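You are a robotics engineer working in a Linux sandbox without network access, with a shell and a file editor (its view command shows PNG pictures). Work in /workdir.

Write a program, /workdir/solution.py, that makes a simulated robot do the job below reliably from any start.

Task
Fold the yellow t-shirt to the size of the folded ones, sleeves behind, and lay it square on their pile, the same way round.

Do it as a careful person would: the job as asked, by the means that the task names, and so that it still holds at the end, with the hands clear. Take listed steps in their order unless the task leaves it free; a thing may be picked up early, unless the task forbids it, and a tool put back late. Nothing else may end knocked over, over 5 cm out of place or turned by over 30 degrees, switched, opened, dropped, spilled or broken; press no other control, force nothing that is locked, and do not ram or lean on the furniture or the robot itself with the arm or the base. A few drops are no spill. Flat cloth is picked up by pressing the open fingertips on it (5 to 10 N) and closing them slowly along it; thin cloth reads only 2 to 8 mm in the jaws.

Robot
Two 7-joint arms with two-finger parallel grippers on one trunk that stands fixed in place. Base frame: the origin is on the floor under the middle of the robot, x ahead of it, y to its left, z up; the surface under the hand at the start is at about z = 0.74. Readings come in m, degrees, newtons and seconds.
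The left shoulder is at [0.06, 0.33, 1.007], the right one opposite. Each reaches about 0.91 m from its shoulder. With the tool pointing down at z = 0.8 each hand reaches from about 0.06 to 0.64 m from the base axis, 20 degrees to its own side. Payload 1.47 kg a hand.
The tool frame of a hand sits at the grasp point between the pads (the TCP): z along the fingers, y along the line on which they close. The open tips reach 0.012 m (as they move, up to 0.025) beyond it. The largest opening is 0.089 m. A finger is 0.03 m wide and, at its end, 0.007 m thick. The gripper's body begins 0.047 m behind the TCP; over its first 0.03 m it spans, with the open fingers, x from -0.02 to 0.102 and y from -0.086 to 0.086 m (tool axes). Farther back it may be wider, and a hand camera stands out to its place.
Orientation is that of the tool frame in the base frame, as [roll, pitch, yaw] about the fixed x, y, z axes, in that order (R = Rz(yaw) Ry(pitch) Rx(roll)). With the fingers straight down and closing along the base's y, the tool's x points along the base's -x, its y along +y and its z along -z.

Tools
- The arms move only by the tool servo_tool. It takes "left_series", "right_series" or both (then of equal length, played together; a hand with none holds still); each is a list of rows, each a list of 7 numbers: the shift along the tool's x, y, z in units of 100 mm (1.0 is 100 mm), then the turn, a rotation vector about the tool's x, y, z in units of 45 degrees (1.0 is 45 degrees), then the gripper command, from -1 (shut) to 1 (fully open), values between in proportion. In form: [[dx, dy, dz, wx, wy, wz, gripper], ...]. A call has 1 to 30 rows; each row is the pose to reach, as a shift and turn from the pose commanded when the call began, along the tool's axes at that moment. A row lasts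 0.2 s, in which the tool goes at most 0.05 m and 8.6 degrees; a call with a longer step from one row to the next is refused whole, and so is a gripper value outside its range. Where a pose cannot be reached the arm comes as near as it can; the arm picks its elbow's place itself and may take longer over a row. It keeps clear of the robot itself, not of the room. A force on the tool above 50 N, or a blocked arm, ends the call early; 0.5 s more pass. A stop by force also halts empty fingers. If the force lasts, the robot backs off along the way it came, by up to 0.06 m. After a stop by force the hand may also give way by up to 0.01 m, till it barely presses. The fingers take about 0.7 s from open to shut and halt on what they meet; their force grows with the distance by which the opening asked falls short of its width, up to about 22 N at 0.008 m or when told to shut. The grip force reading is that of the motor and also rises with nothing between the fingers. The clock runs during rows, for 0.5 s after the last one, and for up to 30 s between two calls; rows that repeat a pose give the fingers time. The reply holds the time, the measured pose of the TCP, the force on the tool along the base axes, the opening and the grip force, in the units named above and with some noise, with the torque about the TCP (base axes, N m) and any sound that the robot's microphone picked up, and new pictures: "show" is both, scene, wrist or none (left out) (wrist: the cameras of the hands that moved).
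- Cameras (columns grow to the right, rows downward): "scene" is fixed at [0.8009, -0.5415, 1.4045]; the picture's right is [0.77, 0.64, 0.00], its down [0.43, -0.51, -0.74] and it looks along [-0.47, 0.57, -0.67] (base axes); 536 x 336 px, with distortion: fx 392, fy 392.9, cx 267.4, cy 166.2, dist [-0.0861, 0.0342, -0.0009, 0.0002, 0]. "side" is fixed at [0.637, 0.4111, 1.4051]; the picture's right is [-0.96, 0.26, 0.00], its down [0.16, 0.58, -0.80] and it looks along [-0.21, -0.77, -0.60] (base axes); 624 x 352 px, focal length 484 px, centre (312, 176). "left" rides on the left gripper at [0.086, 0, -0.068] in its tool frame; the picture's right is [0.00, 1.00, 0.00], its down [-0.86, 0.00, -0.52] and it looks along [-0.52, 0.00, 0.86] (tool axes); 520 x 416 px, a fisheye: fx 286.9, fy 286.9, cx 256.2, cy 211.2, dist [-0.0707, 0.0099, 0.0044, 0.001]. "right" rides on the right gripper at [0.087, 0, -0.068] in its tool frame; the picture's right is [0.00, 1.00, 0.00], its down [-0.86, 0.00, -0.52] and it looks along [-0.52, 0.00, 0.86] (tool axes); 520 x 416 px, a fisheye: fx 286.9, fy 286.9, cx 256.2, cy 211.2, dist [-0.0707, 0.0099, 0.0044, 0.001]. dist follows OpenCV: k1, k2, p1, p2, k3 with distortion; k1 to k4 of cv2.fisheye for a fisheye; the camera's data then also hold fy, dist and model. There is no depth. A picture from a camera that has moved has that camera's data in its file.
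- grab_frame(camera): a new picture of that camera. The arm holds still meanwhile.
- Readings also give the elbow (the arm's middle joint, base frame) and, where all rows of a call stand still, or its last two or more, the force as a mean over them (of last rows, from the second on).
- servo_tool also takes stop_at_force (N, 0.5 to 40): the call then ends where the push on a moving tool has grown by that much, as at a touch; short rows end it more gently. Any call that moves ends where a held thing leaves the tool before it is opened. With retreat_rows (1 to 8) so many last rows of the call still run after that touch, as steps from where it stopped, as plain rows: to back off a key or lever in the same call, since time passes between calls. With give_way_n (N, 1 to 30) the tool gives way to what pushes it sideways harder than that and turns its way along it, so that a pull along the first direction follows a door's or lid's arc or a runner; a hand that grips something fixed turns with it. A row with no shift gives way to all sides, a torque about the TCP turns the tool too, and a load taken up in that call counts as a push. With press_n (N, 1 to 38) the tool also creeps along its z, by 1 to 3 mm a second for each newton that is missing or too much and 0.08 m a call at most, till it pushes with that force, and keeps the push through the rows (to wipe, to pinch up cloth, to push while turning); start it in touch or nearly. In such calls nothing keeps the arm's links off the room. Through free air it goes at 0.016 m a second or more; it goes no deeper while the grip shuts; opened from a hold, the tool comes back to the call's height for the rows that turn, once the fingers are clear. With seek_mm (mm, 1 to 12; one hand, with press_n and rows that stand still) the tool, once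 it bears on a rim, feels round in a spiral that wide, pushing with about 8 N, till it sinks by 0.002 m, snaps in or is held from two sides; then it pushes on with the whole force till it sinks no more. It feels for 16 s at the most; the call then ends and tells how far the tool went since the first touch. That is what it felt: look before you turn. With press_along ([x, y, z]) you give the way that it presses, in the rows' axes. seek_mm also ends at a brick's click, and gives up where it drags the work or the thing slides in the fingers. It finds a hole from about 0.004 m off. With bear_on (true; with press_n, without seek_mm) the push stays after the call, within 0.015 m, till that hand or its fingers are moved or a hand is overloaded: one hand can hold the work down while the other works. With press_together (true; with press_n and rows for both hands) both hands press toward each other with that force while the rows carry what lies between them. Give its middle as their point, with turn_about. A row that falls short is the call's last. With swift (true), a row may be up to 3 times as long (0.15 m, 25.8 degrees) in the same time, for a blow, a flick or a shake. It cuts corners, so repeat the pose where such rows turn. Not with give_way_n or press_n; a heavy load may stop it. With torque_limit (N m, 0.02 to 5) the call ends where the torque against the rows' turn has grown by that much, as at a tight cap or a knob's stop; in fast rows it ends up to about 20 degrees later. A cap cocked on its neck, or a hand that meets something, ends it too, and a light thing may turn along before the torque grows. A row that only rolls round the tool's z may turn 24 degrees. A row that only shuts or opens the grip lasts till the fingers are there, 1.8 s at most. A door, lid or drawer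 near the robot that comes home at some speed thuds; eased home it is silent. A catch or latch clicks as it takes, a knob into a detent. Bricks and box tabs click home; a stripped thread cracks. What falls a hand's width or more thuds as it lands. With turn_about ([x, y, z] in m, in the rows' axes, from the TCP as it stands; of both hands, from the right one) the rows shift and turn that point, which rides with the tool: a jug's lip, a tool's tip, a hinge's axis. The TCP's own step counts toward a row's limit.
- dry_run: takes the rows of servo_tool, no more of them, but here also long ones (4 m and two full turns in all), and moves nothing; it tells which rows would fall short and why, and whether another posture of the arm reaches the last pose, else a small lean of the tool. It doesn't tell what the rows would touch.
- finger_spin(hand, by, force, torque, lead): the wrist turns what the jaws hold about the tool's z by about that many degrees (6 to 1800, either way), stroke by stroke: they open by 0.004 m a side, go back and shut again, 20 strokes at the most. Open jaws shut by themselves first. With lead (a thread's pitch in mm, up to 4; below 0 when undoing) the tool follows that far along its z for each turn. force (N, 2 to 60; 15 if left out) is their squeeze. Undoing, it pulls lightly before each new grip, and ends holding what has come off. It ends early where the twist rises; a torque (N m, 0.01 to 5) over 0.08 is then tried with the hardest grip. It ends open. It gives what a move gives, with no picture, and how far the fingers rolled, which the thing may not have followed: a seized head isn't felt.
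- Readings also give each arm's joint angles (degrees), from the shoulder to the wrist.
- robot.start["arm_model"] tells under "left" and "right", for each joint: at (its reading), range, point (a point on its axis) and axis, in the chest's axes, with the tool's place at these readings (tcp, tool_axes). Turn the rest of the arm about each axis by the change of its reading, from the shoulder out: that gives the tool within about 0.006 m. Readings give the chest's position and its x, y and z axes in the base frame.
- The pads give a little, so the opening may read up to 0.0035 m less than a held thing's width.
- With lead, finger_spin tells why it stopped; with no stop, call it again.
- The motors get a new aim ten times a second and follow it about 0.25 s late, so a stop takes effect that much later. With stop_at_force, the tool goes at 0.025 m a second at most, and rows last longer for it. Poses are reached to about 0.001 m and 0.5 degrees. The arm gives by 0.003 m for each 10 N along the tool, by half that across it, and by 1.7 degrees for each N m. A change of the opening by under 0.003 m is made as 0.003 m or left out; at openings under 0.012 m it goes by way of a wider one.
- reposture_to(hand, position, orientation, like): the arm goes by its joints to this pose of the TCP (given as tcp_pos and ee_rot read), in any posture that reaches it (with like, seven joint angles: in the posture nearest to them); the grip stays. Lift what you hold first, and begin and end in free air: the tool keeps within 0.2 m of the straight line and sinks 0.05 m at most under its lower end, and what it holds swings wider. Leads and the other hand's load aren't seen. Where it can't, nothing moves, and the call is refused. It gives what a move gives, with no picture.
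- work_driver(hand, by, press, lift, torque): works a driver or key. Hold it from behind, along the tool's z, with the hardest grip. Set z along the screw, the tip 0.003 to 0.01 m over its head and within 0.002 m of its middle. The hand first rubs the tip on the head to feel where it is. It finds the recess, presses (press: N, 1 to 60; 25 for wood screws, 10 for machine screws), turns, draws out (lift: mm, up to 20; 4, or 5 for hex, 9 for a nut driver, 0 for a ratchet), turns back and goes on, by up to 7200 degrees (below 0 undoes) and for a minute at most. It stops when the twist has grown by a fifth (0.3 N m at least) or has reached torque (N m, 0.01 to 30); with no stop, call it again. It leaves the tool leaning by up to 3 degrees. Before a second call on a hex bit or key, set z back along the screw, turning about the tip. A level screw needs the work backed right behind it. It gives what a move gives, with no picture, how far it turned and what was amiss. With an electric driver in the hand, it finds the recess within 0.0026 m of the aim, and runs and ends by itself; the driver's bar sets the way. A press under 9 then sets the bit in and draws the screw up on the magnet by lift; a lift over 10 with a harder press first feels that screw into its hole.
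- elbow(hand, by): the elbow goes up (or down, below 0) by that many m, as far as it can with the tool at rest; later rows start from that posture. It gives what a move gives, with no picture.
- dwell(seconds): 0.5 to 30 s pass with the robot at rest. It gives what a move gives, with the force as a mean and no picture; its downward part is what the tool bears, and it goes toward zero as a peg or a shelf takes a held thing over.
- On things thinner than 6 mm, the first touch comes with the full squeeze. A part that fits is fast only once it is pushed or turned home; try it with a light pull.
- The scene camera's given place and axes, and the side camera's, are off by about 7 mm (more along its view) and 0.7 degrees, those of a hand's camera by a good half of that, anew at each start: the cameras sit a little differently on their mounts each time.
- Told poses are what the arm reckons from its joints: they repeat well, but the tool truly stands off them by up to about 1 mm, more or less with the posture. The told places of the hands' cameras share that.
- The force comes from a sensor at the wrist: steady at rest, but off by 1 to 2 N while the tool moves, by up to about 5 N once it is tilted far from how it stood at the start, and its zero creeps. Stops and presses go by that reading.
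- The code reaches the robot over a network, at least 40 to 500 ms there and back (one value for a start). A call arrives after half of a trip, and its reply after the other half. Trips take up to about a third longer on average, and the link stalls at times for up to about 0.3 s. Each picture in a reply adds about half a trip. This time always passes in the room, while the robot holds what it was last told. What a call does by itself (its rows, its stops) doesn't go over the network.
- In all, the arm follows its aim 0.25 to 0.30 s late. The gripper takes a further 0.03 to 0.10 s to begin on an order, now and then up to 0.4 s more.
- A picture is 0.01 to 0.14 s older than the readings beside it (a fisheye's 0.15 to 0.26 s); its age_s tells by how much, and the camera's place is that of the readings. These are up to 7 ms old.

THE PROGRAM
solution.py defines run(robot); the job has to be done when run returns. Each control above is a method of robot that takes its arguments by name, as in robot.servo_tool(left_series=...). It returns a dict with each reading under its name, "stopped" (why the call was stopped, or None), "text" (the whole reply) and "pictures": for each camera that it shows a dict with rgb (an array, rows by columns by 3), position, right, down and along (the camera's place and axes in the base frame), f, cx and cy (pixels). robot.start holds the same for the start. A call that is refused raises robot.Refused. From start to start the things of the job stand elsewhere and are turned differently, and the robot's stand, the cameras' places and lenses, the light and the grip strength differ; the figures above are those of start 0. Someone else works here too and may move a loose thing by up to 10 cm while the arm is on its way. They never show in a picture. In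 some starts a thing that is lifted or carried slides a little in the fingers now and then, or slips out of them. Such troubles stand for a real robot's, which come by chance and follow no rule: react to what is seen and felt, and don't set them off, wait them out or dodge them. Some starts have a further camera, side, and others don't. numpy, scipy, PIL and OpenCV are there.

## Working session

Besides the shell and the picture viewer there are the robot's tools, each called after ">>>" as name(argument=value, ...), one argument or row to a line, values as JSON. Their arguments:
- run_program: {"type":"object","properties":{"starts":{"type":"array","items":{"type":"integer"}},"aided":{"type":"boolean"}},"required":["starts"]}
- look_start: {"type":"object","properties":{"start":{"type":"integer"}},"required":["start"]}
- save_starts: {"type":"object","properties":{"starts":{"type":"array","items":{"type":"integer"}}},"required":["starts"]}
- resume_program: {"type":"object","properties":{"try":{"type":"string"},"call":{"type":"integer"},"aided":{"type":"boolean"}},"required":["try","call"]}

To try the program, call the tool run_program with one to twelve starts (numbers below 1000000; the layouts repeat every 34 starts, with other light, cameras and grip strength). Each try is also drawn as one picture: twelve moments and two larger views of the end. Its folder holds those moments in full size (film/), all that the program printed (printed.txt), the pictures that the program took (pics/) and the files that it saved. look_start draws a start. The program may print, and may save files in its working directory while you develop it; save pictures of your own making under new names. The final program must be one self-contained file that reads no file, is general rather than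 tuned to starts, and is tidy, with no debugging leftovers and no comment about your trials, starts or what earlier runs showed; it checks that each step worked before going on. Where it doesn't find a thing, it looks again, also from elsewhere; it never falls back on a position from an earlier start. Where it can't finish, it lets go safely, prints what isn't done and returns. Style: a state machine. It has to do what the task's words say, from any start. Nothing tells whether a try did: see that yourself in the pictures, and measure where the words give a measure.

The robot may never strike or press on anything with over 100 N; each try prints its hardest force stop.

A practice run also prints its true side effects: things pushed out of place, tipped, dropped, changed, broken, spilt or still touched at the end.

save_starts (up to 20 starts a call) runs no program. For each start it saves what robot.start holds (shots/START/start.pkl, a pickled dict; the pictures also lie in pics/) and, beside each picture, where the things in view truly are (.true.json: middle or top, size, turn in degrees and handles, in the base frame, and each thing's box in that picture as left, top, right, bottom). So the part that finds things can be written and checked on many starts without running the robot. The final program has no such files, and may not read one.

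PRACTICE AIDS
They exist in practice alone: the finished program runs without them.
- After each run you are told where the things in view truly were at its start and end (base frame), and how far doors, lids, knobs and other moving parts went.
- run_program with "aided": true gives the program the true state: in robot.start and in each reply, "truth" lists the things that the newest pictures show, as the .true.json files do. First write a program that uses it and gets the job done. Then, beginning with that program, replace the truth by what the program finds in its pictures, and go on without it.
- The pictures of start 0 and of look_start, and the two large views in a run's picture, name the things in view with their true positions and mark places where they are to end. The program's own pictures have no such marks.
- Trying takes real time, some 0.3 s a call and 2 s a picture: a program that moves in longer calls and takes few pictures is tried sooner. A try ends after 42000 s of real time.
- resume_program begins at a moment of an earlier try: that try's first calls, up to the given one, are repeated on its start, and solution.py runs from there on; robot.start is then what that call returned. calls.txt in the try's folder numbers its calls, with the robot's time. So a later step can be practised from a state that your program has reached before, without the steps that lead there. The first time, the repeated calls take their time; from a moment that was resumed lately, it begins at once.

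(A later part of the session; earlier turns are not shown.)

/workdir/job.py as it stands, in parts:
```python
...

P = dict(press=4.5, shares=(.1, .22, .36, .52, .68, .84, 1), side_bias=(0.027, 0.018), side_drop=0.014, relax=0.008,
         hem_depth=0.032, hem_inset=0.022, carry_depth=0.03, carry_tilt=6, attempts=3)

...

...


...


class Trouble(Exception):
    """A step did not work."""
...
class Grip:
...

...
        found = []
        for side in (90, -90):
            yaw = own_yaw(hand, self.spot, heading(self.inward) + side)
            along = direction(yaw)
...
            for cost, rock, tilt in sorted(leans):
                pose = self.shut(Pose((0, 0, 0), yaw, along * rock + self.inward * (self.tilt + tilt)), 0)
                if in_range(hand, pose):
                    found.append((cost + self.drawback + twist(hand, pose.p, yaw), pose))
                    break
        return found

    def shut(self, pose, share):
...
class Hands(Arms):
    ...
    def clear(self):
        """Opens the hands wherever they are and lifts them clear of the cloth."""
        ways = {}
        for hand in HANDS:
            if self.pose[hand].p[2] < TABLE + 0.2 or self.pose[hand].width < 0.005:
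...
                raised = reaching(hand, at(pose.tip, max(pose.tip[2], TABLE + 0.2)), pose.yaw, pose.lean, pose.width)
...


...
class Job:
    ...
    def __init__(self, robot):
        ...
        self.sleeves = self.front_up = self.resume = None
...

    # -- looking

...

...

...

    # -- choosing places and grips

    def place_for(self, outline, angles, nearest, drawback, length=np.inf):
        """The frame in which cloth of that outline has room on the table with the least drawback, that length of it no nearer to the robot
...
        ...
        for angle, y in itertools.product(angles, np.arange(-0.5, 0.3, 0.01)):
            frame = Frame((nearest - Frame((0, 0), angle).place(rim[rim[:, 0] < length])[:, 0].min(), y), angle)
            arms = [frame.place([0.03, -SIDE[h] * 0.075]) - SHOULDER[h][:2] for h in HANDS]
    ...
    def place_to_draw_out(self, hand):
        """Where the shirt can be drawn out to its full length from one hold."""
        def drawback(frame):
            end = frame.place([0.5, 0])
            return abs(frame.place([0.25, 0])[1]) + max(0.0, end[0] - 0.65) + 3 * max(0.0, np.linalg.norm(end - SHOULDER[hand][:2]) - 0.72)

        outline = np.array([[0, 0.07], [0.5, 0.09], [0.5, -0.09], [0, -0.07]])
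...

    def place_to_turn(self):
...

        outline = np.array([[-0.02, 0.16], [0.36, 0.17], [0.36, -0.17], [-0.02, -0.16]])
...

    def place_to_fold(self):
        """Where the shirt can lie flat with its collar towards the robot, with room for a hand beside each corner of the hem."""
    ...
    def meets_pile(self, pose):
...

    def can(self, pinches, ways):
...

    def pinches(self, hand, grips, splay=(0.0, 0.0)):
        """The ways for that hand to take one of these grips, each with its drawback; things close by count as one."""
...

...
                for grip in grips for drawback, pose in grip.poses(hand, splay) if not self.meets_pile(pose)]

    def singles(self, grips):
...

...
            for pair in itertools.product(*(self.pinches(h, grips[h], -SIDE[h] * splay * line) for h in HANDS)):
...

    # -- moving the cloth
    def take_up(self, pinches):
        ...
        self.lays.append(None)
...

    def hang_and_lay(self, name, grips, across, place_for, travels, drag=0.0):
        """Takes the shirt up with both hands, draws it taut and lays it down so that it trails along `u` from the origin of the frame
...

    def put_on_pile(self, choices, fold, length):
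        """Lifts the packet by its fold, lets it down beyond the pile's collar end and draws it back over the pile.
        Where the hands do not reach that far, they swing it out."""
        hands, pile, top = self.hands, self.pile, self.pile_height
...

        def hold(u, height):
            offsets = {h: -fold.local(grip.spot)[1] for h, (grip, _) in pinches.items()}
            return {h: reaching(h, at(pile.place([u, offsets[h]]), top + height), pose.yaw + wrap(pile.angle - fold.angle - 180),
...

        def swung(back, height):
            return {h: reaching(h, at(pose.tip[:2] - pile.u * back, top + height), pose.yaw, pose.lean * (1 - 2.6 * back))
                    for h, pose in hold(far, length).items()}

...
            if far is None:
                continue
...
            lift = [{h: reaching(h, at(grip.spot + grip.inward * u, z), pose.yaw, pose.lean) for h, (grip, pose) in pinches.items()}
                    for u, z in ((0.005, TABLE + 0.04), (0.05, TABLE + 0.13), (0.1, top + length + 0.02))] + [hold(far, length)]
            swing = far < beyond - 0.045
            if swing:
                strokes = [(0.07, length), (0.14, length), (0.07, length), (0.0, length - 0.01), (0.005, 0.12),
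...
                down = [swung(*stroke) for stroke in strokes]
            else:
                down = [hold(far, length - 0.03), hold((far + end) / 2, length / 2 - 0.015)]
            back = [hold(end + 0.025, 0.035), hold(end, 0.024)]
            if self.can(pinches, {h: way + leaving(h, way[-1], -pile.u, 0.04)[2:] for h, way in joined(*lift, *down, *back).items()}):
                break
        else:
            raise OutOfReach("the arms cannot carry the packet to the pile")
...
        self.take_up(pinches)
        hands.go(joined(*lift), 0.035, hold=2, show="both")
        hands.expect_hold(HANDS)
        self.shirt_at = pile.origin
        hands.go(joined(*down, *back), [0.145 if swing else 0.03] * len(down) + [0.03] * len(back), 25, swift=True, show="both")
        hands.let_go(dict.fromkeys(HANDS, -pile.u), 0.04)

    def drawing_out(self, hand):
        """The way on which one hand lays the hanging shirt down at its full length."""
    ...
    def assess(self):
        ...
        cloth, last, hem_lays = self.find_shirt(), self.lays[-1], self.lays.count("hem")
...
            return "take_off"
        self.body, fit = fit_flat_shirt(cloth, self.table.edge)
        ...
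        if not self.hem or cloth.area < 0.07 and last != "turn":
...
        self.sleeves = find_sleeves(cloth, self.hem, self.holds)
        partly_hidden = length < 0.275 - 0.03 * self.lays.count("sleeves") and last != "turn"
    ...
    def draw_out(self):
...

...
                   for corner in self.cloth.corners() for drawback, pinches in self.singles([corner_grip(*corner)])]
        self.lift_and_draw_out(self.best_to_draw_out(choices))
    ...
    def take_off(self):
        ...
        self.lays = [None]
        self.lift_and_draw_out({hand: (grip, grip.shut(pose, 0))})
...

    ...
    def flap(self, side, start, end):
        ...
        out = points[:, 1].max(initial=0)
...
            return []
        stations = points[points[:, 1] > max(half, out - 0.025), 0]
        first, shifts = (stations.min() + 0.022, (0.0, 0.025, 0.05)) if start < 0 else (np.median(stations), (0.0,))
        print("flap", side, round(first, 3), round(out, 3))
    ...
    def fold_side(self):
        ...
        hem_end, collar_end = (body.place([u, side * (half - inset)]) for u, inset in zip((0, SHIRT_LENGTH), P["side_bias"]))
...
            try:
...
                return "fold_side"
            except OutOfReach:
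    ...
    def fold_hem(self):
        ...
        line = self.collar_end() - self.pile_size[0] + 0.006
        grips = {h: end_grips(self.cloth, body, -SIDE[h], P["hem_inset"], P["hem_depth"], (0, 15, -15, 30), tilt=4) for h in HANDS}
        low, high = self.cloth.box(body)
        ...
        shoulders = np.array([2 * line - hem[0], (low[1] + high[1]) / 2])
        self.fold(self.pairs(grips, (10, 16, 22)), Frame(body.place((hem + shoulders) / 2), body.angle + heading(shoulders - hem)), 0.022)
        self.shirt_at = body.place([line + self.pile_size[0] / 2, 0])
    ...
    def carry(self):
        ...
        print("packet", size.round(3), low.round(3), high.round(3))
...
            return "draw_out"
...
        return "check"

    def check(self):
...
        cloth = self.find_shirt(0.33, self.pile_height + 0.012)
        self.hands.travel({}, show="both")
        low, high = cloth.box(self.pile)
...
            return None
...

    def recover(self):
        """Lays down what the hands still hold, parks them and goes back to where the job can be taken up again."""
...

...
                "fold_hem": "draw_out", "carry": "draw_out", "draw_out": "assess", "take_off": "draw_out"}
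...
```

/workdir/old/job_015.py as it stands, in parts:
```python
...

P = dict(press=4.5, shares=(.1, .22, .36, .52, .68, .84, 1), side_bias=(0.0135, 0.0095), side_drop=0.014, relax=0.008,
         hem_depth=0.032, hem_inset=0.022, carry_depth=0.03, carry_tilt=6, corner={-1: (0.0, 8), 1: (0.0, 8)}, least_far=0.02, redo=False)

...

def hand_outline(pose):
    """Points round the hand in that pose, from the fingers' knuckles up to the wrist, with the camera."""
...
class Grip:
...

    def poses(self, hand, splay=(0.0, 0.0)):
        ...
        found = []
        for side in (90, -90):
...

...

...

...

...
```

```bash
cd /workdir; python3 - <<'EOF'
import re
s=open('job.py').read()
def rep(a,b,n=1):
    global s
    assert s.count(a)==n,(s.count(a),a)
    s=s.replace(a,b)

rep('''side_bias=(0.0135, 0.0095)''','''side_bias=(0.027, 0.018)''')
rep(''', corner={-1: (0.0, 8), 1: (0.0, 8)}, least_far=0.02, redo=False)''',''', attempts=3)''')

# --- hand model
a=s.index('def hand_outline(pose):');b=s.index('class Trouble')
s=s[:a]+'''def hand_balls(pose):
    """The centres and radii of balls that cover the hand in that pose: fingers, body, camera and wrist."""
    half = pose.width / 2
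    balls = np.array([(0, half + 0.003, 0.008, 0.016), (0, half + 0.02, -0.03, 0.022), (0, 0.025, -0.075, 0.034),
                      (0.086, 0, -0.07, 0.026), (0.05, 0, -0.1, 0.02),
                      (0, 0, -0.12, 0.043), (0, 0, -0.16, 0.043), (0, 0, -0.2, 0.045), (0, 0, -WRIST_BACK, 0.052)])
    balls = np.vstack([balls, balls[:3] * [1, -1, 1, 1]])
    return pose.p + balls[:, :3] @ pose.R.T, balls[:, 3]


def hand_gap(left, right):
    """The room between the hands in these poses."""
    (a, a_radii), (b, b_radii) = hand_balls(left), hand_balls(right)
    return (np.linalg.norm(a[:, None] - b, axis=2) - a_radii[:, None] - b_radii).min()


'''+s[b:]

rep('''    def poses(self, hand, splay=(0.0, 0.0)):
        """The open hand on the cloth, either way round and as upright as the arm's range allows, each with its drawback."""
        found = []
        for side in (90, -90):
            yaw = own_yaw(hand, self.spot, heading(self.inward) + side)
            along = direction(yaw)
            leans = [(abs(rock - along @ splay) + 2 * max(0, abs(rock) - 16) + max(2 * tilt, -6 * tilt), rock, tilt)
                     for rock in range(-40, 21, 2) for tilt in range(-12, 13, 2)]
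            for cost, rock, tilt in sorted(leans):
                pose = self.shut(Pose((0, 0, 0), yaw, along * rock + self.inward * (self.tilt + tilt)), 0)
                if in_range(hand, pose):
                    found.append((cost + self.drawback + twist(hand, pose.p, yaw), pose))
                    break
        return found
''','''    def poses(self, hand, splay):
        """The open hand on the cloth, either way round, each with its drawback. It leans by `splay` as nearly as the arm's range allows."""
        found = []
        for side in (90, -90):
            yaw = own_yaw(hand, self.spot, heading(self.inward) + side)
            along = direction(yaw)
            leans = [(abs(rock - along @ splay) + 2 * max(0, abs(rock) - max(16, np.hypot(*splay))) + max(2 * tilt, -6 * tilt), rock, tilt)
                     for rock in range(-40, 23, 2) for tilt in range(-12, 13, 2)]
            for cost, rock, tilt in sorted(leans):
                pose = self.shut(Pose((0, 0, 0), yaw, along * rock + self.inward * (self.tilt + tilt)), 0)
                if in_range(hand, pose):
                    found.append((cost + self.drawback + twist(hand, pose.p, yaw), pose))
                    break
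        return found
''')

rep('''        for hand in HANDS:
            if self.pose[hand].p[2] < TABLE + 0.2 or self.pose[hand].width < 0.005:
                pose = self.pose[hand].but(width=max(self.pose[hand].width, 0.04))
                raised = reaching(hand, at(pose.tip, max(pose.tip[2], TABLE + 0.2)), pose.yaw, pose.lean, pose.width)
                self.move({hand: [pose.moved([0, 0, 0.004]), raised or pose.moved([0, 0, 0.05])]})
''','''        ways = {}
        for hand in HANDS:
            if self.pose[hand].p[2] < TABLE + 0.2 or self.pose[hand].width < 0.005:
                pose = self.pose[hand].but(width=max(self.pose[hand].width, 0.03))
                raised = reaching(hand, at(pose.tip, max(pose.tip[2], TABLE + 0.2)), pose.yaw, pose.lean, pose.width)
                ways[hand] = [pose.moved([0, 0, 0.004]), raised or pose.moved([0, 0, 0.05])]
        if ways and not self.move(ways):
            for hand, way in ways.items():
                self.move({hand: way[-1]})
''')

rep('''        self.lays, self.holds = [None], []

    # -- looking''','''        self.lays, self.holds, self.attempt = [None], [], 1

    # -- looking''')

rep('''    def place_for(self, outline, angles, nearest, drawback):
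        """The frame in which cloth of that outline has room on the table, no nearer to the robot than that, with the least drawback.
        Turned towards the robot, it is drawn nearer as far as the hands need to reach the corners at its origin."""
        rim, rated = np.vstack([along_outline(outline * [1, share], 0.02) for share in (1, 0.4)]), []
        for angle, y in itertools.product(angles, np.arange(-0.5, 0.3, 0.01)):
            frame = Frame((nearest - Frame((0, 0), angle).place(rim)[:, 0].min(), y), angle)
''','''    def place_for(self, outline, angles, nearest, drawback, stretch=np.inf):
        """The frame in which cloth of that outline has room on the table with the least drawback, that stretch of it no nearer to the robot
        than `nearest`. Turned towards the robot, it is drawn nearer as far as the hands need to reach the corners at its origin."""
        rim, rated = np.vstack([along_outline(outline * [1, share], 0.02) for share in (1, 0.4)]), []
        for angle, y in itertools.product(angles, np.arange(-0.5, 0.3, 0.01)):
            frame = Frame((nearest - Frame((0, 0), angle).place(rim[rim[:, 0] < stretch])[:, 0].min(), y), angle)
'''.replace('stretch=np.inf','length=np.inf').replace('that stretch of it','that length of it').replace('< stretch]','< length]'))

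rep('''        return self.place_for(outline, -SIDE[hand] * np.arange(0, 90, 15), max(self.table.edge + 0.045, 0.33), drawback)''',
    '''        return self.place_for(outline, range(-75, 1, 15), max(self.table.edge + 0.045, 0.33), drawback)''')

rep('''        outline = np.array([[-0.02, 0.16], [0.36, 0.17], [0.36, -0.17], [-0.02, -0.16]])
        return self.place_for(outline, range(-105, -84, 5), max(self.table.edge + 0.03, 0.31),
                              lambda frame: abs(frame.origin[1]) + 0.004 * abs(frame.angle + 90 - 100 * frame.origin[1]))
''','''        def drawback(frame):
            reach = np.linalg.norm(frame.place([0.2, 0.15]) - SHOULDER["left"][:2])
            return abs(frame.origin[1]) + 0.004 * abs(frame.angle + 90 - 100 * frame.origin[1]) + 4 * max(0.0, reach - 0.85)

        outline = np.array([[-0.02, 0.16], [0.36, 0.17], [0.36, -0.17], [-0.02, -0.16]])
        return self.place_for(outline, range(-105, -84, 5), max(self.table.edge + 0.025, 0.31), drawback, 0.04)
''')

rep('''        points = hand_outline(pose)
        return np.any((points[:, 2] < self.pile_height + 0.012) & (self.pile.outside(points[:, :2], self.pile_size) < 0.008))

    def can(self, pinches, ways):
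        """Whether the hands can make these pinches and then follow these ways, clear of the pile."""
        return all(pose and not self.meets_pile(pose) for way in ways.values() for pose in way) and self.hands.can(pinches, ways)

    def pinches(self, hand, grips, splay=(0.0, 0.0)):
        """The ways for that hand to take one of these grips, each with its drawback; things close by count as one."""
        return [(drawback + 4000 * max(0.0, 0.04 - self.table.room(hand_outline(pose)[:, :2])), grip, pose)
                for grip in grips for drawback, pose in grip.poses(hand, splay) if not self.meets_pile(pose)]
''','''        centres, radii = hand_balls(pose)
        gaps = np.hypot(self.pile.outside(centres[:, :2], self.pile_size), np.maximum(centres[:, 2] - self.pile_height, 0))
        return np.any(gaps < radii + 0.008)

    def can(self, pinches, ways):
        """Whether the hands can make these pinches and then follow these ways, clear of the pile and of each other."""
        return (all(pose and not self.meets_pile(pose) for way in ways.values() for pose in way)
                and (len(ways) == 1 or min(map(hand_gap, *ways.values())) > 0.005) and self.hands.can(pinches, ways))

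    def pinches(self, hand, grips, splay=(0.0, 0.0)):
        """The ways for that hand to take one of these grips, each with its drawback; things close by count as one."""
        def crowding(centres, radii):
            return 4000 * max(0.0, 0.04 - self.table.room(centres[:, :2], radii))

        return [(drawback + crowding(*hand_balls(pose)), grip, pose)
                for grip in grips for drawback, pose in grip.poses(hand, splay) if not self.meets_pile(pose)]
''')

rep('''    def pairs(self, grips, splay=0.0):
        """The ways for both hands to take their grips together, each with its drawback; the wrists lean apart by `splay`."""
        line = unit(grips["left"][0].spot - grips["right"][0].spot)
        for pair in itertools.product(*(self.pinches(h, grips[h], -SIDE[h] * splay * line) for h in HANDS)):
            cameras_between = sum(SIDE[h] * direction(pose.yaw) @ line > 0.5 for h, (_, _, pose) in zip(HANDS, pair))
            yield sum(way[0] for way in pair) + 40 * cameras_between ** 2, {h: way[1:] for h, way in zip(HANDS, pair)}
''','''    def pairs(self, grips, splays=(0,)):
        """The ways for both hands to take their grips together, each with its drawback.
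        The wrists lean apart by the least of these angles that leaves room between the hands."""
        line, found = unit(grips["left"][0].spot - grips["right"][0].spot), {}
        for splay in splays:
            for pair in itertools.product(*(self.pinches(h, grips[h], -SIDE[h] * splay * line) for h in HANDS)):
                drawbacks, taken, poses = zip(*pair)
                if hand_gap(*poses) > 0.012:
                    cameras_between = sum(SIDE[h] * direction(pose.yaw) @ line > 0.5 for h, pose in zip(HANDS, poses))
                    found.setdefault((*taken, *(round(pose.yaw) for pose in poses)),
                                     (sum(drawbacks) + 2 * splay + 40 * cameras_between ** 2, dict(zip(HANDS, zip(taken, poses)))))
        return list(found.values())
''')

rep('''        self.front_up, self.holds = None, []

    def hang''','''        self.front_up, self.hem, self.holds = None, None, []

    def hang''')

# --- carry
a=s.index('    def put_on_pile');b=s.index('    def drawing_out')
s=s[:a]+'''    def put_on_pile(self, choices, fold, length):
        """Lifts the packet by its fold, lets it down beyond the pile's collar end and draws it back over the pile.
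        Where the hands do not reach that far, they swing it out."""
        hands, pile, top = self.hands, self.pile, self.pile_height
        beyond = self.pile_size[0] / 2 + 0.035

        def hold(u, height):
            offsets = {h: -fold.local(grip.spot)[1] for h, (grip, _) in pinches.items()}
            return {h: reaching(h, at(pile.place([u, offsets[h]]), top + height), pose.yaw + wrap(pile.angle - fold.angle - 180),
                                lean * pile.u - 180 * offsets[h] * pile.v) for h, (_, pose) in pinches.items()}

        def swung(back, height):
            return {h: reaching(h, at(pose.tip[:2] - pile.u * back, top + height), pose.yaw, pose.lean * (1 - 2.6 * back))
                    for h, pose in hold(far, length).items()}

        for (_, pinches), lean in itertools.product(sorted(choices, key=lambda choice: choice[0])[:8], (25, 5)):
            far = next((u for u in np.arange(beyond, -0.07, -0.005) if all(hold(u, length).values())), None)
            if far is None:
                continue
            end = 0.019 - self.pile_size[0] / 2 + np.clip(far / 4, -0.012, 0.0)
            lift = [{h: reaching(h, at(grip.spot + grip.inward * u, z), pose.yaw, pose.lean) for h, (grip, pose) in pinches.items()}
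                    for u, z in ((0.005, TABLE + 0.04), (0.05, TABLE + 0.13), (0.1, top + length + 0.02))] + [hold(far, length)]
            swing = far < beyond - 0.045
            if swing:
                strokes = [(0.07, length), (0.14, length), (0.07, length), (0.0, length - 0.01), (0.005, 0.12),
                           (min(0.03, (far - end) / 4), 0.055)]
                down = [swung(*stroke) for stroke in strokes]
            else:
                down = [hold(far, length - 0.03), hold((far + end) / 2, length / 2 - 0.015)]
            back = [hold(end + 0.025, 0.035), hold(end, 0.024)]
            if self.can(pinches, {h: way + leaving(h, way[-1], -pile.u, 0.04)[2:] for h, way in joined(*lift, *down, *back).items()}):
                break
        else:
            raise OutOfReach("the arms cannot carry the packet to the pile")
        print("carry", round(far, 3), swing, lean)
        self.take_up(pinches)
        hands.go(joined(*lift), 0.035, hold=2, show="both")
        hands.expect_hold(HANDS)
        self.shirt_at = pile.origin
        hands.go(joined(*down, *back), [0.145 if swing else 0.03] * len(down) + [0.03] * len(back), 25, swift=True, show="both")
        hands.let_go(dict.fromkeys(HANDS, -pile.u), 0.04)

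'''+s[b:]

rep('''            return "draw_out" if last and cloth.area < 0.06 and cloth.length < 0.42 else "spread"
''','''            tight = last and cloth.area < 0.06 and cloth.length < 0.42
            return "draw_out" if tight or self.lays[-2:] == ["corners"] * 2 else "spread"
''')

rep('''        """Lets a tight heap fall open from one corner, if possible the one that hung lowest, and lays it down at its full length."""
        choices = [(drawback - 300 * self.overhang(corner[0]), pinches)
''','''        """Lets the shirt fall open from one corner, if possible one of the hem or the one that hung lowest, and lays it down at its full length."""
        def worth(tip):
            return -abs(self.hem.local(tip)[0]) if self.hem else self.overhang(tip)

        choices = [(drawback - 300 * worth(corner[0]), pinches)
''')

rep('''        self.lift_and_draw_out({hand: (grip, grip.shut(pose, 0))})
        return "assess"''','''        self.lift_and_draw_out({hand: (grip, grip.shut(pose, 0))})
        return "survey"''')

rep('''        if out < half + 0.016:''','''        if out < half + 0.012:''')
rep('''stations.min() + 0.022 + P["corner"][side][0], ''','''stations.min() + 0.022, ''')
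rep('''        for grips, slant in zip(flaps, (P["corner"][side][1] if flaps[1] else 0, 0, 0)):
            try:
                self.fold(self.singles(grips), Frame(hem_end, heading(collar_end - hem_end) - side * (90 - slant)), P["side_drop"])
''','''        for grips in flaps:
            try:
                self.fold(self.singles(grips), Frame(hem_end, heading(collar_end - hem_end) - side * 90), P["side_drop"])
''')
rep('''P["hem_depth"], (0, 15, 30), tilt=4)''','''P["hem_depth"], (0, 15, -15, 30), tilt=4)''')
rep('''self.fold(self.pairs(grips, 10), Frame''','''self.fold(self.pairs(grips, (10, 16, 22)), Frame''')

a=s.index('        if np.abs(size - self.pile_size).max() > 0.04:');b=s.index('    def recover')
s=s[:a]+'''        if np.abs(size - self.pile_size + [0.005, 0.01]).max() > 0.03 and self.begin_afresh("the packet is not of the pile's size"):
            return "draw_out"
        fold = Frame(self.body.place([low[0], (low[1] + high[1]) / 2]), self.body.angle)
        corners = {h: end_grips(self.cloth, fold, -SIDE[h], 0.022, P["carry_depth"], [0], tilt=P["carry_tilt"]) for h in HANDS}
        self.put_on_pile(self.pairs(corners, (10, 16, 22)), fold, size[0])
        return "check"

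    def check(self):
        """Measures the shirt against the pile, and takes it off again unless it lies neatly."""
        cloth = self.find_shirt(0.33, self.pile_height + 0.012)
        self.hands.travel({}, show="both")
        low, high = cloth.box(self.pile)
        faults = departures(cloth, self.pile, self.pile_size)
        print("result", (low + self.pile_size / 2).round(3), (high - self.pile_size / 2).round(3), cloth.shows_print and fit_folded(cloth)[1].round(3), {k: round(v, 2) for k, v in faults.items()})
        fault = max(faults, key=faults.get)
        if faults[fault] <= 1:
            return None
        if not self.begin_afresh(fault):
            raise Unfinished(fault)
        return "take_off" if self.on_pile(cloth) else "survey"

'''+s[b:]

rep('''        if np.mean(self.pile.outside(cloth.cells, self.pile_size) == 0) > 0.3:
            return "take_off"''','''        if self.on_pile(cloth):
            return "take_off"''')

rep('''    # -- choosing places and grips
''','''    def on_pile(self, cloth):
        return np.mean(self.pile.outside(cloth.cells, self.pile_size) == 0) > 0.3

    def begin_afresh(self, reason):
        """Counts a failed attempt at folding; true if there is to be another."""
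        print(f"Attempt {self.attempt}: {reason}.")
        self.attempt += 1
        return self.attempt <= P["attempts"]

    # -- choosing places and grips
''')

rep('''TRIES = {"survey": 3, "assess": 25, "spread": 12, "draw_out": 8, "take_off": 5, "lay_by_sleeves": 8, "turn": 10, "lay_by_hem": 20,
         "fold_side": 30, "fold_hem": 6, "carry": 6, "check": 4, "recover": 12}
OUT_OF_REACH = {"lay_by_sleeves": "lay_by_hem", "turn": "spread", "lay_by_hem": "spread", "fold_side": "draw_out",''',
'''TRIES = {"survey": 9, "assess": 45, "spread": 14, "draw_out": 14, "take_off": 7, "lay_by_sleeves": 9, "turn": 14, "lay_by_hem": 28,
         "fold_side": 40, "fold_hem": 9, "carry": 9, "check": 6, "recover": 15}
OUT_OF_REACH = {"lay_by_sleeves": "lay_by_hem", "turn": "draw_out", "lay_by_hem": "draw_out", "fold_side": "draw_out",''')
open('job.py','w').write(s)

s=open('vision.py').read()
rep('''    def pile_top(self):
        tops = self.patches(self.seen & (self.red < -0.3) & (self.blue < 1.5) & (self.light > 0.25), 0.015)
        return next((top for top in tops if top.shows_print), None)
''','''    def teal(self):
        return self.seen & (self.red < -0.3) & (self.blue < 1.5) & (self.light > 0.25)

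    def pile_top(self):
        return next((top for top in self.patches(self.teal(), 0.015) if top.shows_print), None)
''')
rep('''def find_on_table(pictures):''','''def departures(cloth, pile, pile_size):
    """The ways in which the shirt departs from one folded neatly on the pile, each as a share of what is allowed."""
    if not cloth.shows_print:
        return {"its front is not up": np.inf}
    (frame, size), (low, high) = fit_folded(cloth), cloth.box(pile)
    u, v = frame.local(cloth.outline).T
    middle = np.abs(u) < size[0] / 2 - 0.025
    edges = [v[middle & (v > 0)], -v[middle & (v < 0)], -u[(np.abs(v) < size[1] / 2 - 0.025) & (u < 0)]]
    jut = max(outer.max() - np.median(edge) for outer, edge in zip((v, -v, -u), edges))
    beside = [cloth.depth(top.outline) for top in cloth.view.patches(cloth.view.teal() & ~cloth.mask, 2e-4)]
    bare = max((-depths.min() for depths in beside if depths.max() > -0.006), default=0.0)
    return {"it is not of the pile's size": np.abs(size - pile_size).max() / 0.023,
            "it is off the pile's edges": max(np.abs(np.r_[-low, high] - np.tile(pile_size / 2, 2)).max() / 0.023, bare / 0.028),
            "it is not square on the pile": abs(wrap(frame.angle - pile.angle)) / 8,
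            "its collar is off the middle": abs(frame.local(cloth.print_cells)[:, 1].mean()) / 0.022,
            "a part of it sticks out": jut / 0.015}


def find_on_table(pictures):''')
rep('''    def room(self, xy):
        """How far the worst of these places is from anything that stands on the table."""
        return float(self.view.read(self.room_map, xy).min())''','''    def room(self, xy, radii=0.0):
        """How far the worst of these places, or of the discs round them, is from anything that stands on the table."""
        return float((self.view.read(self.room_map, xy) - radii).min())''')
open('vision.py','w').write(s)
EOF
cat > /tmp/c1.py <<'EOF'
import sys;sys.path[:0]=['/workdir/tools','/workdir']
from chk import *
run=sys.argv[1]
for n in sys.argv[2:]:
    for f,p,fr in check_pics(f'/workdir/runs/{run}_start{n}'):
        c=View(p,.812,fr.origin).shirt()
        d=departures(c,fr,np.array([.229,.189]));print(n,np.round(list(d.values()),2))
EOF
python3 /tmp/c1.py 015 34 40 47 52 60 67 37 55
```

```text
34 [1.53 0.84 0.44 0.05 0.6 ]
40 [1.56 0.87 0.54 0.03 0.55]
47 [0.46 0.76 0.55 0.43 0.34]
52 [1.1  0.57 0.51 0.12 0.48]
60 [0.61 0.42 0.36 0.63 0.43]
67 [1.57 0.96 0.29 0.23 0.66]
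37 [2.6  1.07 1.6  0.85 1.92]
55 [0.4  0.51 0.49 0.19 0.54]
```

```bash
cd /workdir; python3 - <<'EOF'
s=open('tools/mock.py').read()
import re
a=s.index('EDGE={');b=s.index('rect=lambda')
s=s[:a]+"TABLES=pickle.load(open('/workdir/tools/tables.pkl','rb'));EDGE={n:t.edge for n,t in TABLES.items()}\n"+s[b:]
s=s.replace("lim=.085+","lim=.078+").replace("s.shape=rect(.21,.432,-.085,.085)","s.shape=rect(.21,.432,-.084,.084)")
open('tools/mock.py','w').write(s)
open('tools/mockdrv.py','w').write('''import sys;sys.path[:0]=['/workdir','/workdir/tools']
import job,dev,pickle
TABLES=pickle.load(open('/workdir/tools/tables.pkl','rb'))
def run(robot):
    job.Table=lambda *a:TABLES[dev.start_number()%34]
    dev.drive(job.run,robot,130)
''')
s=open('tools/dryall.py').read()
s=s.replace("        m=mock.Mock(n);","        job.Table=lambda *a:mock.TABLES[n];m=mock.Mock(n);")
open('tools/dryall.py','w').write(s)
EOF
python3 -c "
import sys;sys.path[:0]=['.','tools']
import pickle;T=pickle.load(open('tools/tables.pkl','rb'));print(len(T),{n:round(t.edge,2) for n,t in sorted(T.items())})"
time MOCK_FILE=/workdir/tools/mockdrv.py L=260 timeout 560 bash tools/mockall.sh $(seq 0 16)
```

```text
34 {0: np.float64(0.37), 1: np.float64(0.22), 2: np.float64(0.33), 3: np.float64(0.22), 4: np.float64(0.32), 5: np.float64(0.27), 6: np.float64(0.37), 7: np.float64(0.27), 8: np.float64(0.22), 9: np.float64(0.37), 10: np.float64(0.27), 11: np.float64(0.22), 12: np.float64(0.32), 13: np.float64(0.32), 14: np.float64(0.22), 15: np.float64(0.22), 16: np.float64(0.27), 17: np.float64(0.22), 18: np.float64(0.22), 19: np.float64(0.36), 20: np.float64(0.22), 21: np.float64(0.22), 22: np.float64(0.22), 23: np.float64(0.27), 24: np.float64(0.37), 25: np.float64(0.36), 26: np.float64(0.32), 27: np.float64(0.37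), 28: np.float64(0.27), 29: np.float64(0.27), 30: np.float64(0.32), 31: np.float64(0.22), 32: np.float64(0.27), 33: np.float64(0.32)}
0 placed 175;1 placed 192;2 placed 173;3 placed 191;4 placed 173;5 placed 192;6 placed 170;7 placed 193;8 placed 168;9 placed 192;10 placed 168;11 placed 194;12 placed 170;13 placed 193;14 placed 169;15 placed 192;16 placed 171;

0|C .413 -.15 .0 .42|S .413 -.15 .0 .4|H .761 -.105 200.0 .435|22 l .02|22 l .32|22 r .04|22 r .32|22 lr .03 .03|carry .07 True 25|
1|C .29 -.13 .0 .47|S .29 -.15 .0 .4|T .471 -.015 -90.0 .3|H .69 -.17 180.0 .435|22 r .02|22 l .32|22 r .02|22 r .32|22 lr .02 .03|carry .151 False 25|
2|C .373 -.21 .0 .42|T .514 -.085 -95.0 .2|H .745 -.145 200.0 .435|22 l .02|22 r .32|22 r .02|22 r .32|22 lr .03 .03|carry .151 False 25|
3|C .29 -.02 .0 .47|S .29 -.02 .0 .4|T .47 -.015 -100.0 .3|H .696 -.05 180.0 .435|22 l .02|22 l .32|22 r .02|22 r .32|22 lr .03 .03|carry .151 False 25|
4|C .369 -.14 .0 .47|T .51 -.025 -90.0 .3|H .736 -.144 195.0 .435|22 l .02|22 r .32|22 r .02|22 r .32|22 lr .03 .03|carry .151 False 25|
5|C .313 -.08 .0 .47|S .313 -.1 .0 .4|T .471 -.015 -90.0 .3|H .704 -.13 180.0 .435|22 l .02|22 l .32|22 r .02|22 r .32|22 lr .03 .03|carry .151 False 25|
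6|C .417 -.01 .0 .47|T .558 -.015 -90.0 .25|H .761 -.031 185.0 .435|22 l .02|22 l .32|22 r .04|22 r .32|22 lr .03 .03|carry .15 False 25|
7|C .317 -.16 .0 .47|S .317 -.17 .0 .4|T .471 -.025 -95.0 .3|H .696 -.16 180.0 .435|22 l .02|22 l .32|22 r .02|22 r .32|22 lr .02 .03|carry .151 False 25|
8|C .29 -.18 .0 .47|S .29 -.19 .0 .4|H .672 -.2 180.0 .435|22 r .02|22 l .32|22 r .02|22 r .32|22 lr .03 .03|carry .15 False 25|
9|C .413 -.02 .0 .47|S .413 -.04 .0 .4|T .554 -.015 -90.0 .25|H .762 -.031 185.0 .435|22 l .02|22 l .19|22 r .04|22 r .32|22 lr .03 .03|carry .151 False 25|
10|C .317 -.13 .0 .47|S .317 -.16 .0 .4|H .696 -.16 180.0 .435|22 r .02|22 l .32|22 r .02|22 r .32|22 lr .03 .03|carry .15 False 25|
11|C .29 . .0 .47|S .29 . .0 .4|T .47 -.015 -100.0 .3|H .696 . 180.0 .435|22 l .02|22 l .32|22 r .02|22 r .32|22 lr .03 .03|carry .152 False 25|
12|C .365 -.04 .0 .47|T .506 -.015 -90.0 .3|H .754 -.061 185.0 .435|22 l .02|22 l .32|22 r .02|22 r .32|22 lr .03 .03|carry .15 False 25|
13|C .361 -.01 .0 .47|S .361 -.02 .0 .4|T .502 -.015 -90.0 .3|H .748 -.05 180.0 .435|22 l .02|22 l .32|22 r .02|22 r .32|22 lr .03 .03|carry .106 True 25|
14|C .29 -.03 .0 .47|TROUBLE lay_by_sleeves: the arms cannot take the shirt up by these cor|T .47 -.015 -100.0 .3|H .696 -.08 180.0 .435|22 l .02|22 l .32|22 r .02|22 r .32|22 lr .03 .03|carry .15 False 25|
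15|C .29 -.06 .0 .47|S .29 -.07 .0 .4|T .471 -.015 -95.0 .3|H .696 -.09 180.0 .435|22 l .02|22 l .32|22 r .02|22 r .32|22 lr .03 .03|carry .15 False 25|
16|C .313 -.19 .0 .47|S .313 -.22 .0 .4|H .703 -.173 190.0 .435|22 r .02|22 l .32|22 r .02|22 r .32|22 lr .03 .03|carry .151 False 25|
real	1m40.197s
user	1m38.437s
sys	0m3.104s
```

```bash
cd /workdir; MOCK_FILE=/workdir/tools/mockdrv.py L=260 timeout 560 bash tools/mockall.sh $(seq 17 33); grep -E "^result" /tmp/mock/log.txt | head -2; grep -E "===|^pinch" /tmp/mock/log.txt | awk '/===/{if(a)print n,a; n=$3;a="";b="";next}{a=b;b=$0}END{print n,a}' | cut -c1-130
```

```text
17 placed 191;18 placed 166;19 placed 171;20 placed 170;21 placed 191;22 placed 170;23 placed 193;24 placed 172;25 placed 192;26 placed 173;27 placed 199;28 placed 170;29 placed 195;30 placed 172;31 placed 192;32 placed 166;33 placed 190;

17|C .29 . .0 .47|S .29 . .0 .4|T .467 -.004 -105.0 .3|H .697 .009 185.0 .435|22 l .02|22 l .32|22 r .02|22 r .32|22 lr .03 .03|carry .151 False 25|
18|C .29 . .0 .47|S .29 . .0 .4|H .696 . 180.0 .435|22 l .02|22 l .32|22 r .02|22 r .32|22 lr .03 .03|carry .067 True 25|
19|C .409 -.01 .0 .47|TROUBLE lay_by_sleeves: the arms cannot take the shirt up by these cor|T .55 -.015 -90.0 .25|H .762 -.031 185.0 .435|22 l .02|22 l .32|22 r .04|22 r .32|22 lr .03 .03|carry .146 False 25|
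20|C .29 -.09 .0 .47|T .471 -.015 -90.0 .3|H .696 -.14 180.0 .435|22 l .02|22 l .32|22 r .02|22 r .32|22 lr .03 .03|carry .151 False 25|
21|C .29 . .0 .47|S .29 . .0 .4|T .467 -.004 -105.0 .3|H .696 .02 180.0 .435|22 l .02|22 l .32|22 r .02|22 r .32|22 lr .03 .03|carry .152 False 25|
22|C .29 -.08 .0 .47|T .472 .015 -85.0 .3|H .696 -.13 180.0 .435|22 l .02|22 l .32|22 r .02|22 r .32|22 lr .03 .03|carry .151 False 25|
23|C .317 -.06 .0 .47|S .317 -.07 .0 .4|T .471 -.015 -95.0 .3|H .707 -.023 190.0 .435|22 l .02|22 l .32|22 r .02|22 r .32|22 lr .03 .03|carry .131 False 25|
24|C .413 -.09 .0 .47|T .554 -.015 -90.0 .25|H .761 -.084 195.0 .435|22 l .02|22 l .32|22 r .04|22 r .32|22 lr .03 .03|carry .125 False 25|
25|C .409 . .0 .47|S .409 . .0 .4|T .55 -.015 -90.0 .25|H .763 . 180.0 .435|22 l .02|22 l .32|22 r .02|22 r .32|22 lr .03 .03|carry .151 False 25|
26|C .365 -.2 .0 .47|T .506 -.065 -95.0 .25|H .71 -.205 200.0 .435|22 r .02|22 r .32|22 r .02|22 r .32|22 lr .03 .03|carry .151 False 25|
27|C .417 -.16 .0 .42|S .417 -.18 .0 .4|T .558 -.045 -95.0 .2|H .76 -.105 200.0 .435|22 l .02|22 l .32|22 r .04|22 r .32|22 lr .03 .02|carry .15 False 25|
28|C .313 -.1 .0 .47|T .471 -.015 -90.0 .3|H .702 -.15 180.0 .435|22 l .02|22 l .32|22 r .02|22 r .32|22 lr .03 .03|carry .151 False 25|
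29|C .313 -.24 .0 .47|S .313 -.25 .0 .4|T .47 -.115 -100.0 .25|H .693 -.165 200.0 .435|22 r .02|22 r .32|22 r .02|22 r .32|22 lr .03 .03|carry .151 False 25|
30|C .365 -.26 .0 .42|T .502 -.114 -105.0 .2|H .691 -.235 200.0 .435|22 r .02|22 r .32|22 r .02|22 r .32|22 lr .03 .03|carry .15 False 25|
31|C .29 -.16 .0 .47|S .29 -.18 .0 .4|T .471 -.035 -95.0 .3|H .672 -.2 180.0 .435|22 r .02|22 l .32|22 r .02|22 r .32|22 lr .03 .03|carry .15 False 25|
32|C .317 . .0 .47|S .317 . .0 .4|H .708 .04 180.0 .435|22 l .02|22 l .32|22 r .02|22 r .32|22 lr .03 .03|carry -.052 True 25|
33|C .369 . .0 .47|S .369 . .0 .4|T .51 -.005 -95.0 .3|H .76 .01 180.0 .435|22 l .02|22 l .32|22 r .02|22 r .32|22 lr .03 .03|carry .031 True 25|
result [0.004 0.001] [-0.003 -0.001] [0.225 0.188] {"it is not of the pile's size": np.float64(0.29), "it is off the pile's edges": np.float64(0.16), 'it is not square on the pile': 0.03, 'its collar is off the middle': np.float64(0.01), 'a part of it sticks out': np.float64(0.09)}
result [0.003 0.001] [-0.005 -0.002] [0.225 0.188] {"it is not of the pile's size": np.float64(0.42), "it is off the pile's edges": np.float64(0.22), 'it is not square on the pile': 0.08, 'its collar is off the middle': np.float64(0.01), 'a part of it sticks out': np.float64(0.06)}
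17 pinch {'left': ([0.692, 0.067], -175, 275, 10, 4), 'right': ([0.703, -0.045], 170, -280, 12, 4)}
18 pinch {'left': ([0.697, 0.056], 180, 270, 14, 4), 'right': ([0.696, -0.058], 180, -270, 12, 4)}
19 pinch {'left': ([0.762, 0.022], -145, 305, 22, 4), 'right': ([0.771, -0.082], 155, -295, 20, 0)}
20 pinch {'left': ([0.702, -0.09], -150, 300, 20, 4), 'right': ([0.697, -0.197], 180, -270, 10, 4)}
21 pinch {'left': ([0.697, 0.076], -180, 270, 10, 4), 'right': ([0.698, -0.038], -180, -270, 18, 4)}
22 pinch {'left': ([0.701, -0.079], -150, 300, 18, 4), 'right': ([0.697, -0.187], 180, -270, 10, 4)}
23 pinch {'left': ([0.697, 0.035], -170, 280, 12, 4), 'right': ([0.718, -0.076], 175, -275, 18, 4)}
24 pinch {'left': ([0.752, -0.032], -135, 135, -22, 4), 'right': ([0.776, -0.134], 165, -285, 18, -4)}
25 pinch {'left': ([0.768, 0.05], -150, 300, 22, 2), 'right': ([0.767, -0.053], 150, -300, 22, 2)}
26 pinch {'left': ([0.696, -0.155], -130, 140, -22, 4), 'right': ([0.732, -0.253], 170, -280, 8, 4)}
27 pinch {'left': ([0.746, -0.056], -130, 140, -20, 4), 'right': ([0.783, -0.152], 170, -280, 18, -6)}
28 pinch {'left': ([0.705, -0.1], -150, 300, 22, 4), 'right': ([0.702, -0.207], 180, -270, 10, 4)}
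29 pinch {'left': ([0.673, -0.112], -160, 290, 20, 4), 'right': ([0.713, -0.219], -160, -250, 8, 4)}
30 pinch {'left': ([0.677, -0.186], -130, 140, -22, 4), 'right': ([0.711, -0.289], -160, -250, 10, 4)}
31 pinch {'left': ([0.676, -0.149], -150, 300, 22, 4), 'right': ([0.673, -0.258], 180, -270, 10, 4)}
32 pinch {'left': ([0.708, 0.096], -180, 270, 14, 4), 'right': ([0.71, -0.014], 165, -285, 16, 4)}
33 pinch {'left': ([0.764, 0.059], -150, 300, 22, 4), 'right': ([0.763, -0.041], 150, -300, 22, 2)}
```

```bash
cd /workdir; for d in runs/015_*; do grep -A1 -E "^fold [0-9]+ lr" $d/log.txt | grep pinch | sed "s|^|${d##*start} |" | cut -c1-130; done; cat > /tmp/r2.py <<'EOF'
import sys;sys.path[:0]=['/workdir/tools']
from replay import *
from looks import looks
J=setup('015',60)
fs=[f.split('/')[-1] for f in looks(J.dir)];print(fs)
EOF
python3 /tmp/r2.py; grep -nE "^STATE|^strip|^assess" runs/015_start60/log.txt | head -30 | cut -c1-60 | tr '\n' '|'
```

```text
100 pinch {'left': ([0.709, 0.145], -180, 270, 10, 4), 'right': ([0.706, 0.028], 165, -285, 18, 2)}
34 pinch {'left': ([0.743, -0.05], -128, 142, -18, 4), 'right': ([0.775, -0.146], 172, -278, 16, -6)}
37 pinch {'left': ([0.689, 0.021], -179, 271, 14, 4), 'right': ([0.691, -0.091], -179, -269, 10, 4)}
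40 pinch {'left': ([0.761, -0.021], -138, 132, -24, 4), 'right': ([0.776, -0.127], 162, -288, 16, -4)}
47 pinch {'left': ([0.749, 0.015], -148, 302, 20, 4), 'right': ([0.756, -0.089], 152, -298, 18, 4)}
52 pinch {'left': ([0.687, 0.061], -179, 271, 10, 4), 'right': ([0.691, -0.065], -179, -269, 10, 4)}
55 pinch {'left': ([0.686, 0.085], 179, 269, 10, 4), 'right': ([0.684, -0.041], 179, -271, 10, 4)}
60 pinch {'left': ([0.699, -0.14], -138, 132, -22, 4), 'right': ([0.745, -0.241], -153, -243, -14, 4)}
60 pinch {'left': ([0.702, -0.149], -123, 147, -20, 4), 'right': ([0.739, -0.238], -153, -243, -10, 4)}
61 pinch {'left': ([0.753, -0.066], -131, 139, -24, 4), 'right': ([0.777, -0.151], 169, -281, 14, -6)}
67 pinch {'left': ([0.765, 0.077], -148, 302, 20, 4), 'right': ([0.764, -0.027], 152, -298, 20, -2)}
['010_right.png', '024_right.png', '042_right.png', '059_right.png', '074_right.png', '075_right.png', '076_right.png', '078_right.png', '089_right.png', '090_right.png', '099_right.png', '102_right.png', '111_right.png', '122_right.png', '134_right.png', '151_right.png', '152_left.png', '153_left.png', '154_right.png', '164_left.png', '166_left.png', '180_right.png', '192_right.png', '203_right.png', '214_right.png', '215_right.png']
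2:STATE survey|12:STATE assess|14:assess fit 0.3 [ 0.727 -0.188] -170 print False False len|15:STATE spread|27:STATE assess|29:assess fit 0.59 [ 0.281 -0.169] 0 print True True len 0.2|30:STATE lay_by_hem|31:STATE turn|46:STATE assess|49:assess fit 0.42 [ 0.387 -0.184] -5 print False False len |50:STATE lay_by_hem|62:STATE recover|67:STATE assess|69:assess fit 0.42 [ 0.388 -0.185] -5 print False False len |70:STATE lay_by_hem|83:STATE assess|86:assess fit 0.9 [ 0.749 -0.176] -153 print False False len|87:STATE fold_side|90:strip [-0.007 -0.238] [0.434 0.238]|103:STATE fold_side|106:strip [-0.004 -0.231] [0.435 0.238]|117:STATE fold_side|121:strip [-0.006 -0.098] [0.433 0.24 ]|133:STATE fold_side|135:strip [-0.005 -0.098] [0.435 0.24 ]|147:STATE fold_side|149:strip [-0.005 -0.1  ] [0.432 0.088]|150:STATE fold_hem|158:STATE recover|163:STATE fold_side|
```

```bash
cd /workdir; cat > /tmp/r2.py <<'EOF'
import sys,time;sys.path[:0]=['/workdir/tools']
from replay import *
J=setup('015',60);J.body=Frame((.749,-.176),-153)
for k in ('099_r','102_r'):
  see(J,k);t=time.time()
  try: J.fold_hem()
  except Planned as e:
    p=e.args[0];print({h:(round(q.yaw),q.lean.round().tolist()) for h,(g,q) in p.items()},job.hand_gap(*[q for g,q in p.values()]),time.time()-t)
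  except job.Trouble as e: print(repr(e))
J=setup('015',64);see(J,'025_r');J.lays=[None,'corners'];print(J.assess())
try: J.turn()
except (Planned,job.Trouble) as e: print(type(e))
J=setup('015',64);see(J,'041_r');J.lays=[None,'corners'];print(J.assess())
try: J.lay_by_hem()
except (Planned,job.Trouble) as e: print(type(e))
try: J.draw_out()
except (Planned,job.Trouble) as e: print({h:g.spot for h,(g,q) in e.args[0].items()},[ (q.tip.round(2)) for q in J.drawing_out(list(e.args[0])[0])])
EOF
python3 /tmp/r2.py; cp tools/dryall.py solution.py
```

```text
fold 22 lr 0.03 0.06
{'left': (132, [12.0, -19.0]), 'right': (-243, [2.0, -13.0])} 0.06832239799374513 0.7248239517211914
fold 22 lr 0.03 0.05
{'left': (132, [12.0, -19.0]), 'right': (-228, [4.0, -10.0])} 0.06444364342001181 0.9034850597381592
assess fit 0.5 [ 0.28  -0.233] 0 print True True len 0.277 hem (array([ 0.656, -0.279]), 166) area 0.0892
lay_by_hem
lay turn [ 0.502 -0.114] -105.0 0.25 {'left': 215, 'right': -195}
<class 'replay.Planned'>
assess fit 0.65 [ 0.458 -0.455] 106 print False False len 0.28 hem (array([ 0.462, -0.44 ]), 104) area 0.08
lay_by_hem
<class 'job.OutOfReach'>
{'right': array([ 0.34099152, -0.45591963])} [array([ 0.57, -0.61,  1.26]), array([ 0.5 , -0.35,  0.98]), array([ 0.43, -0.09,  0.76])]
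```

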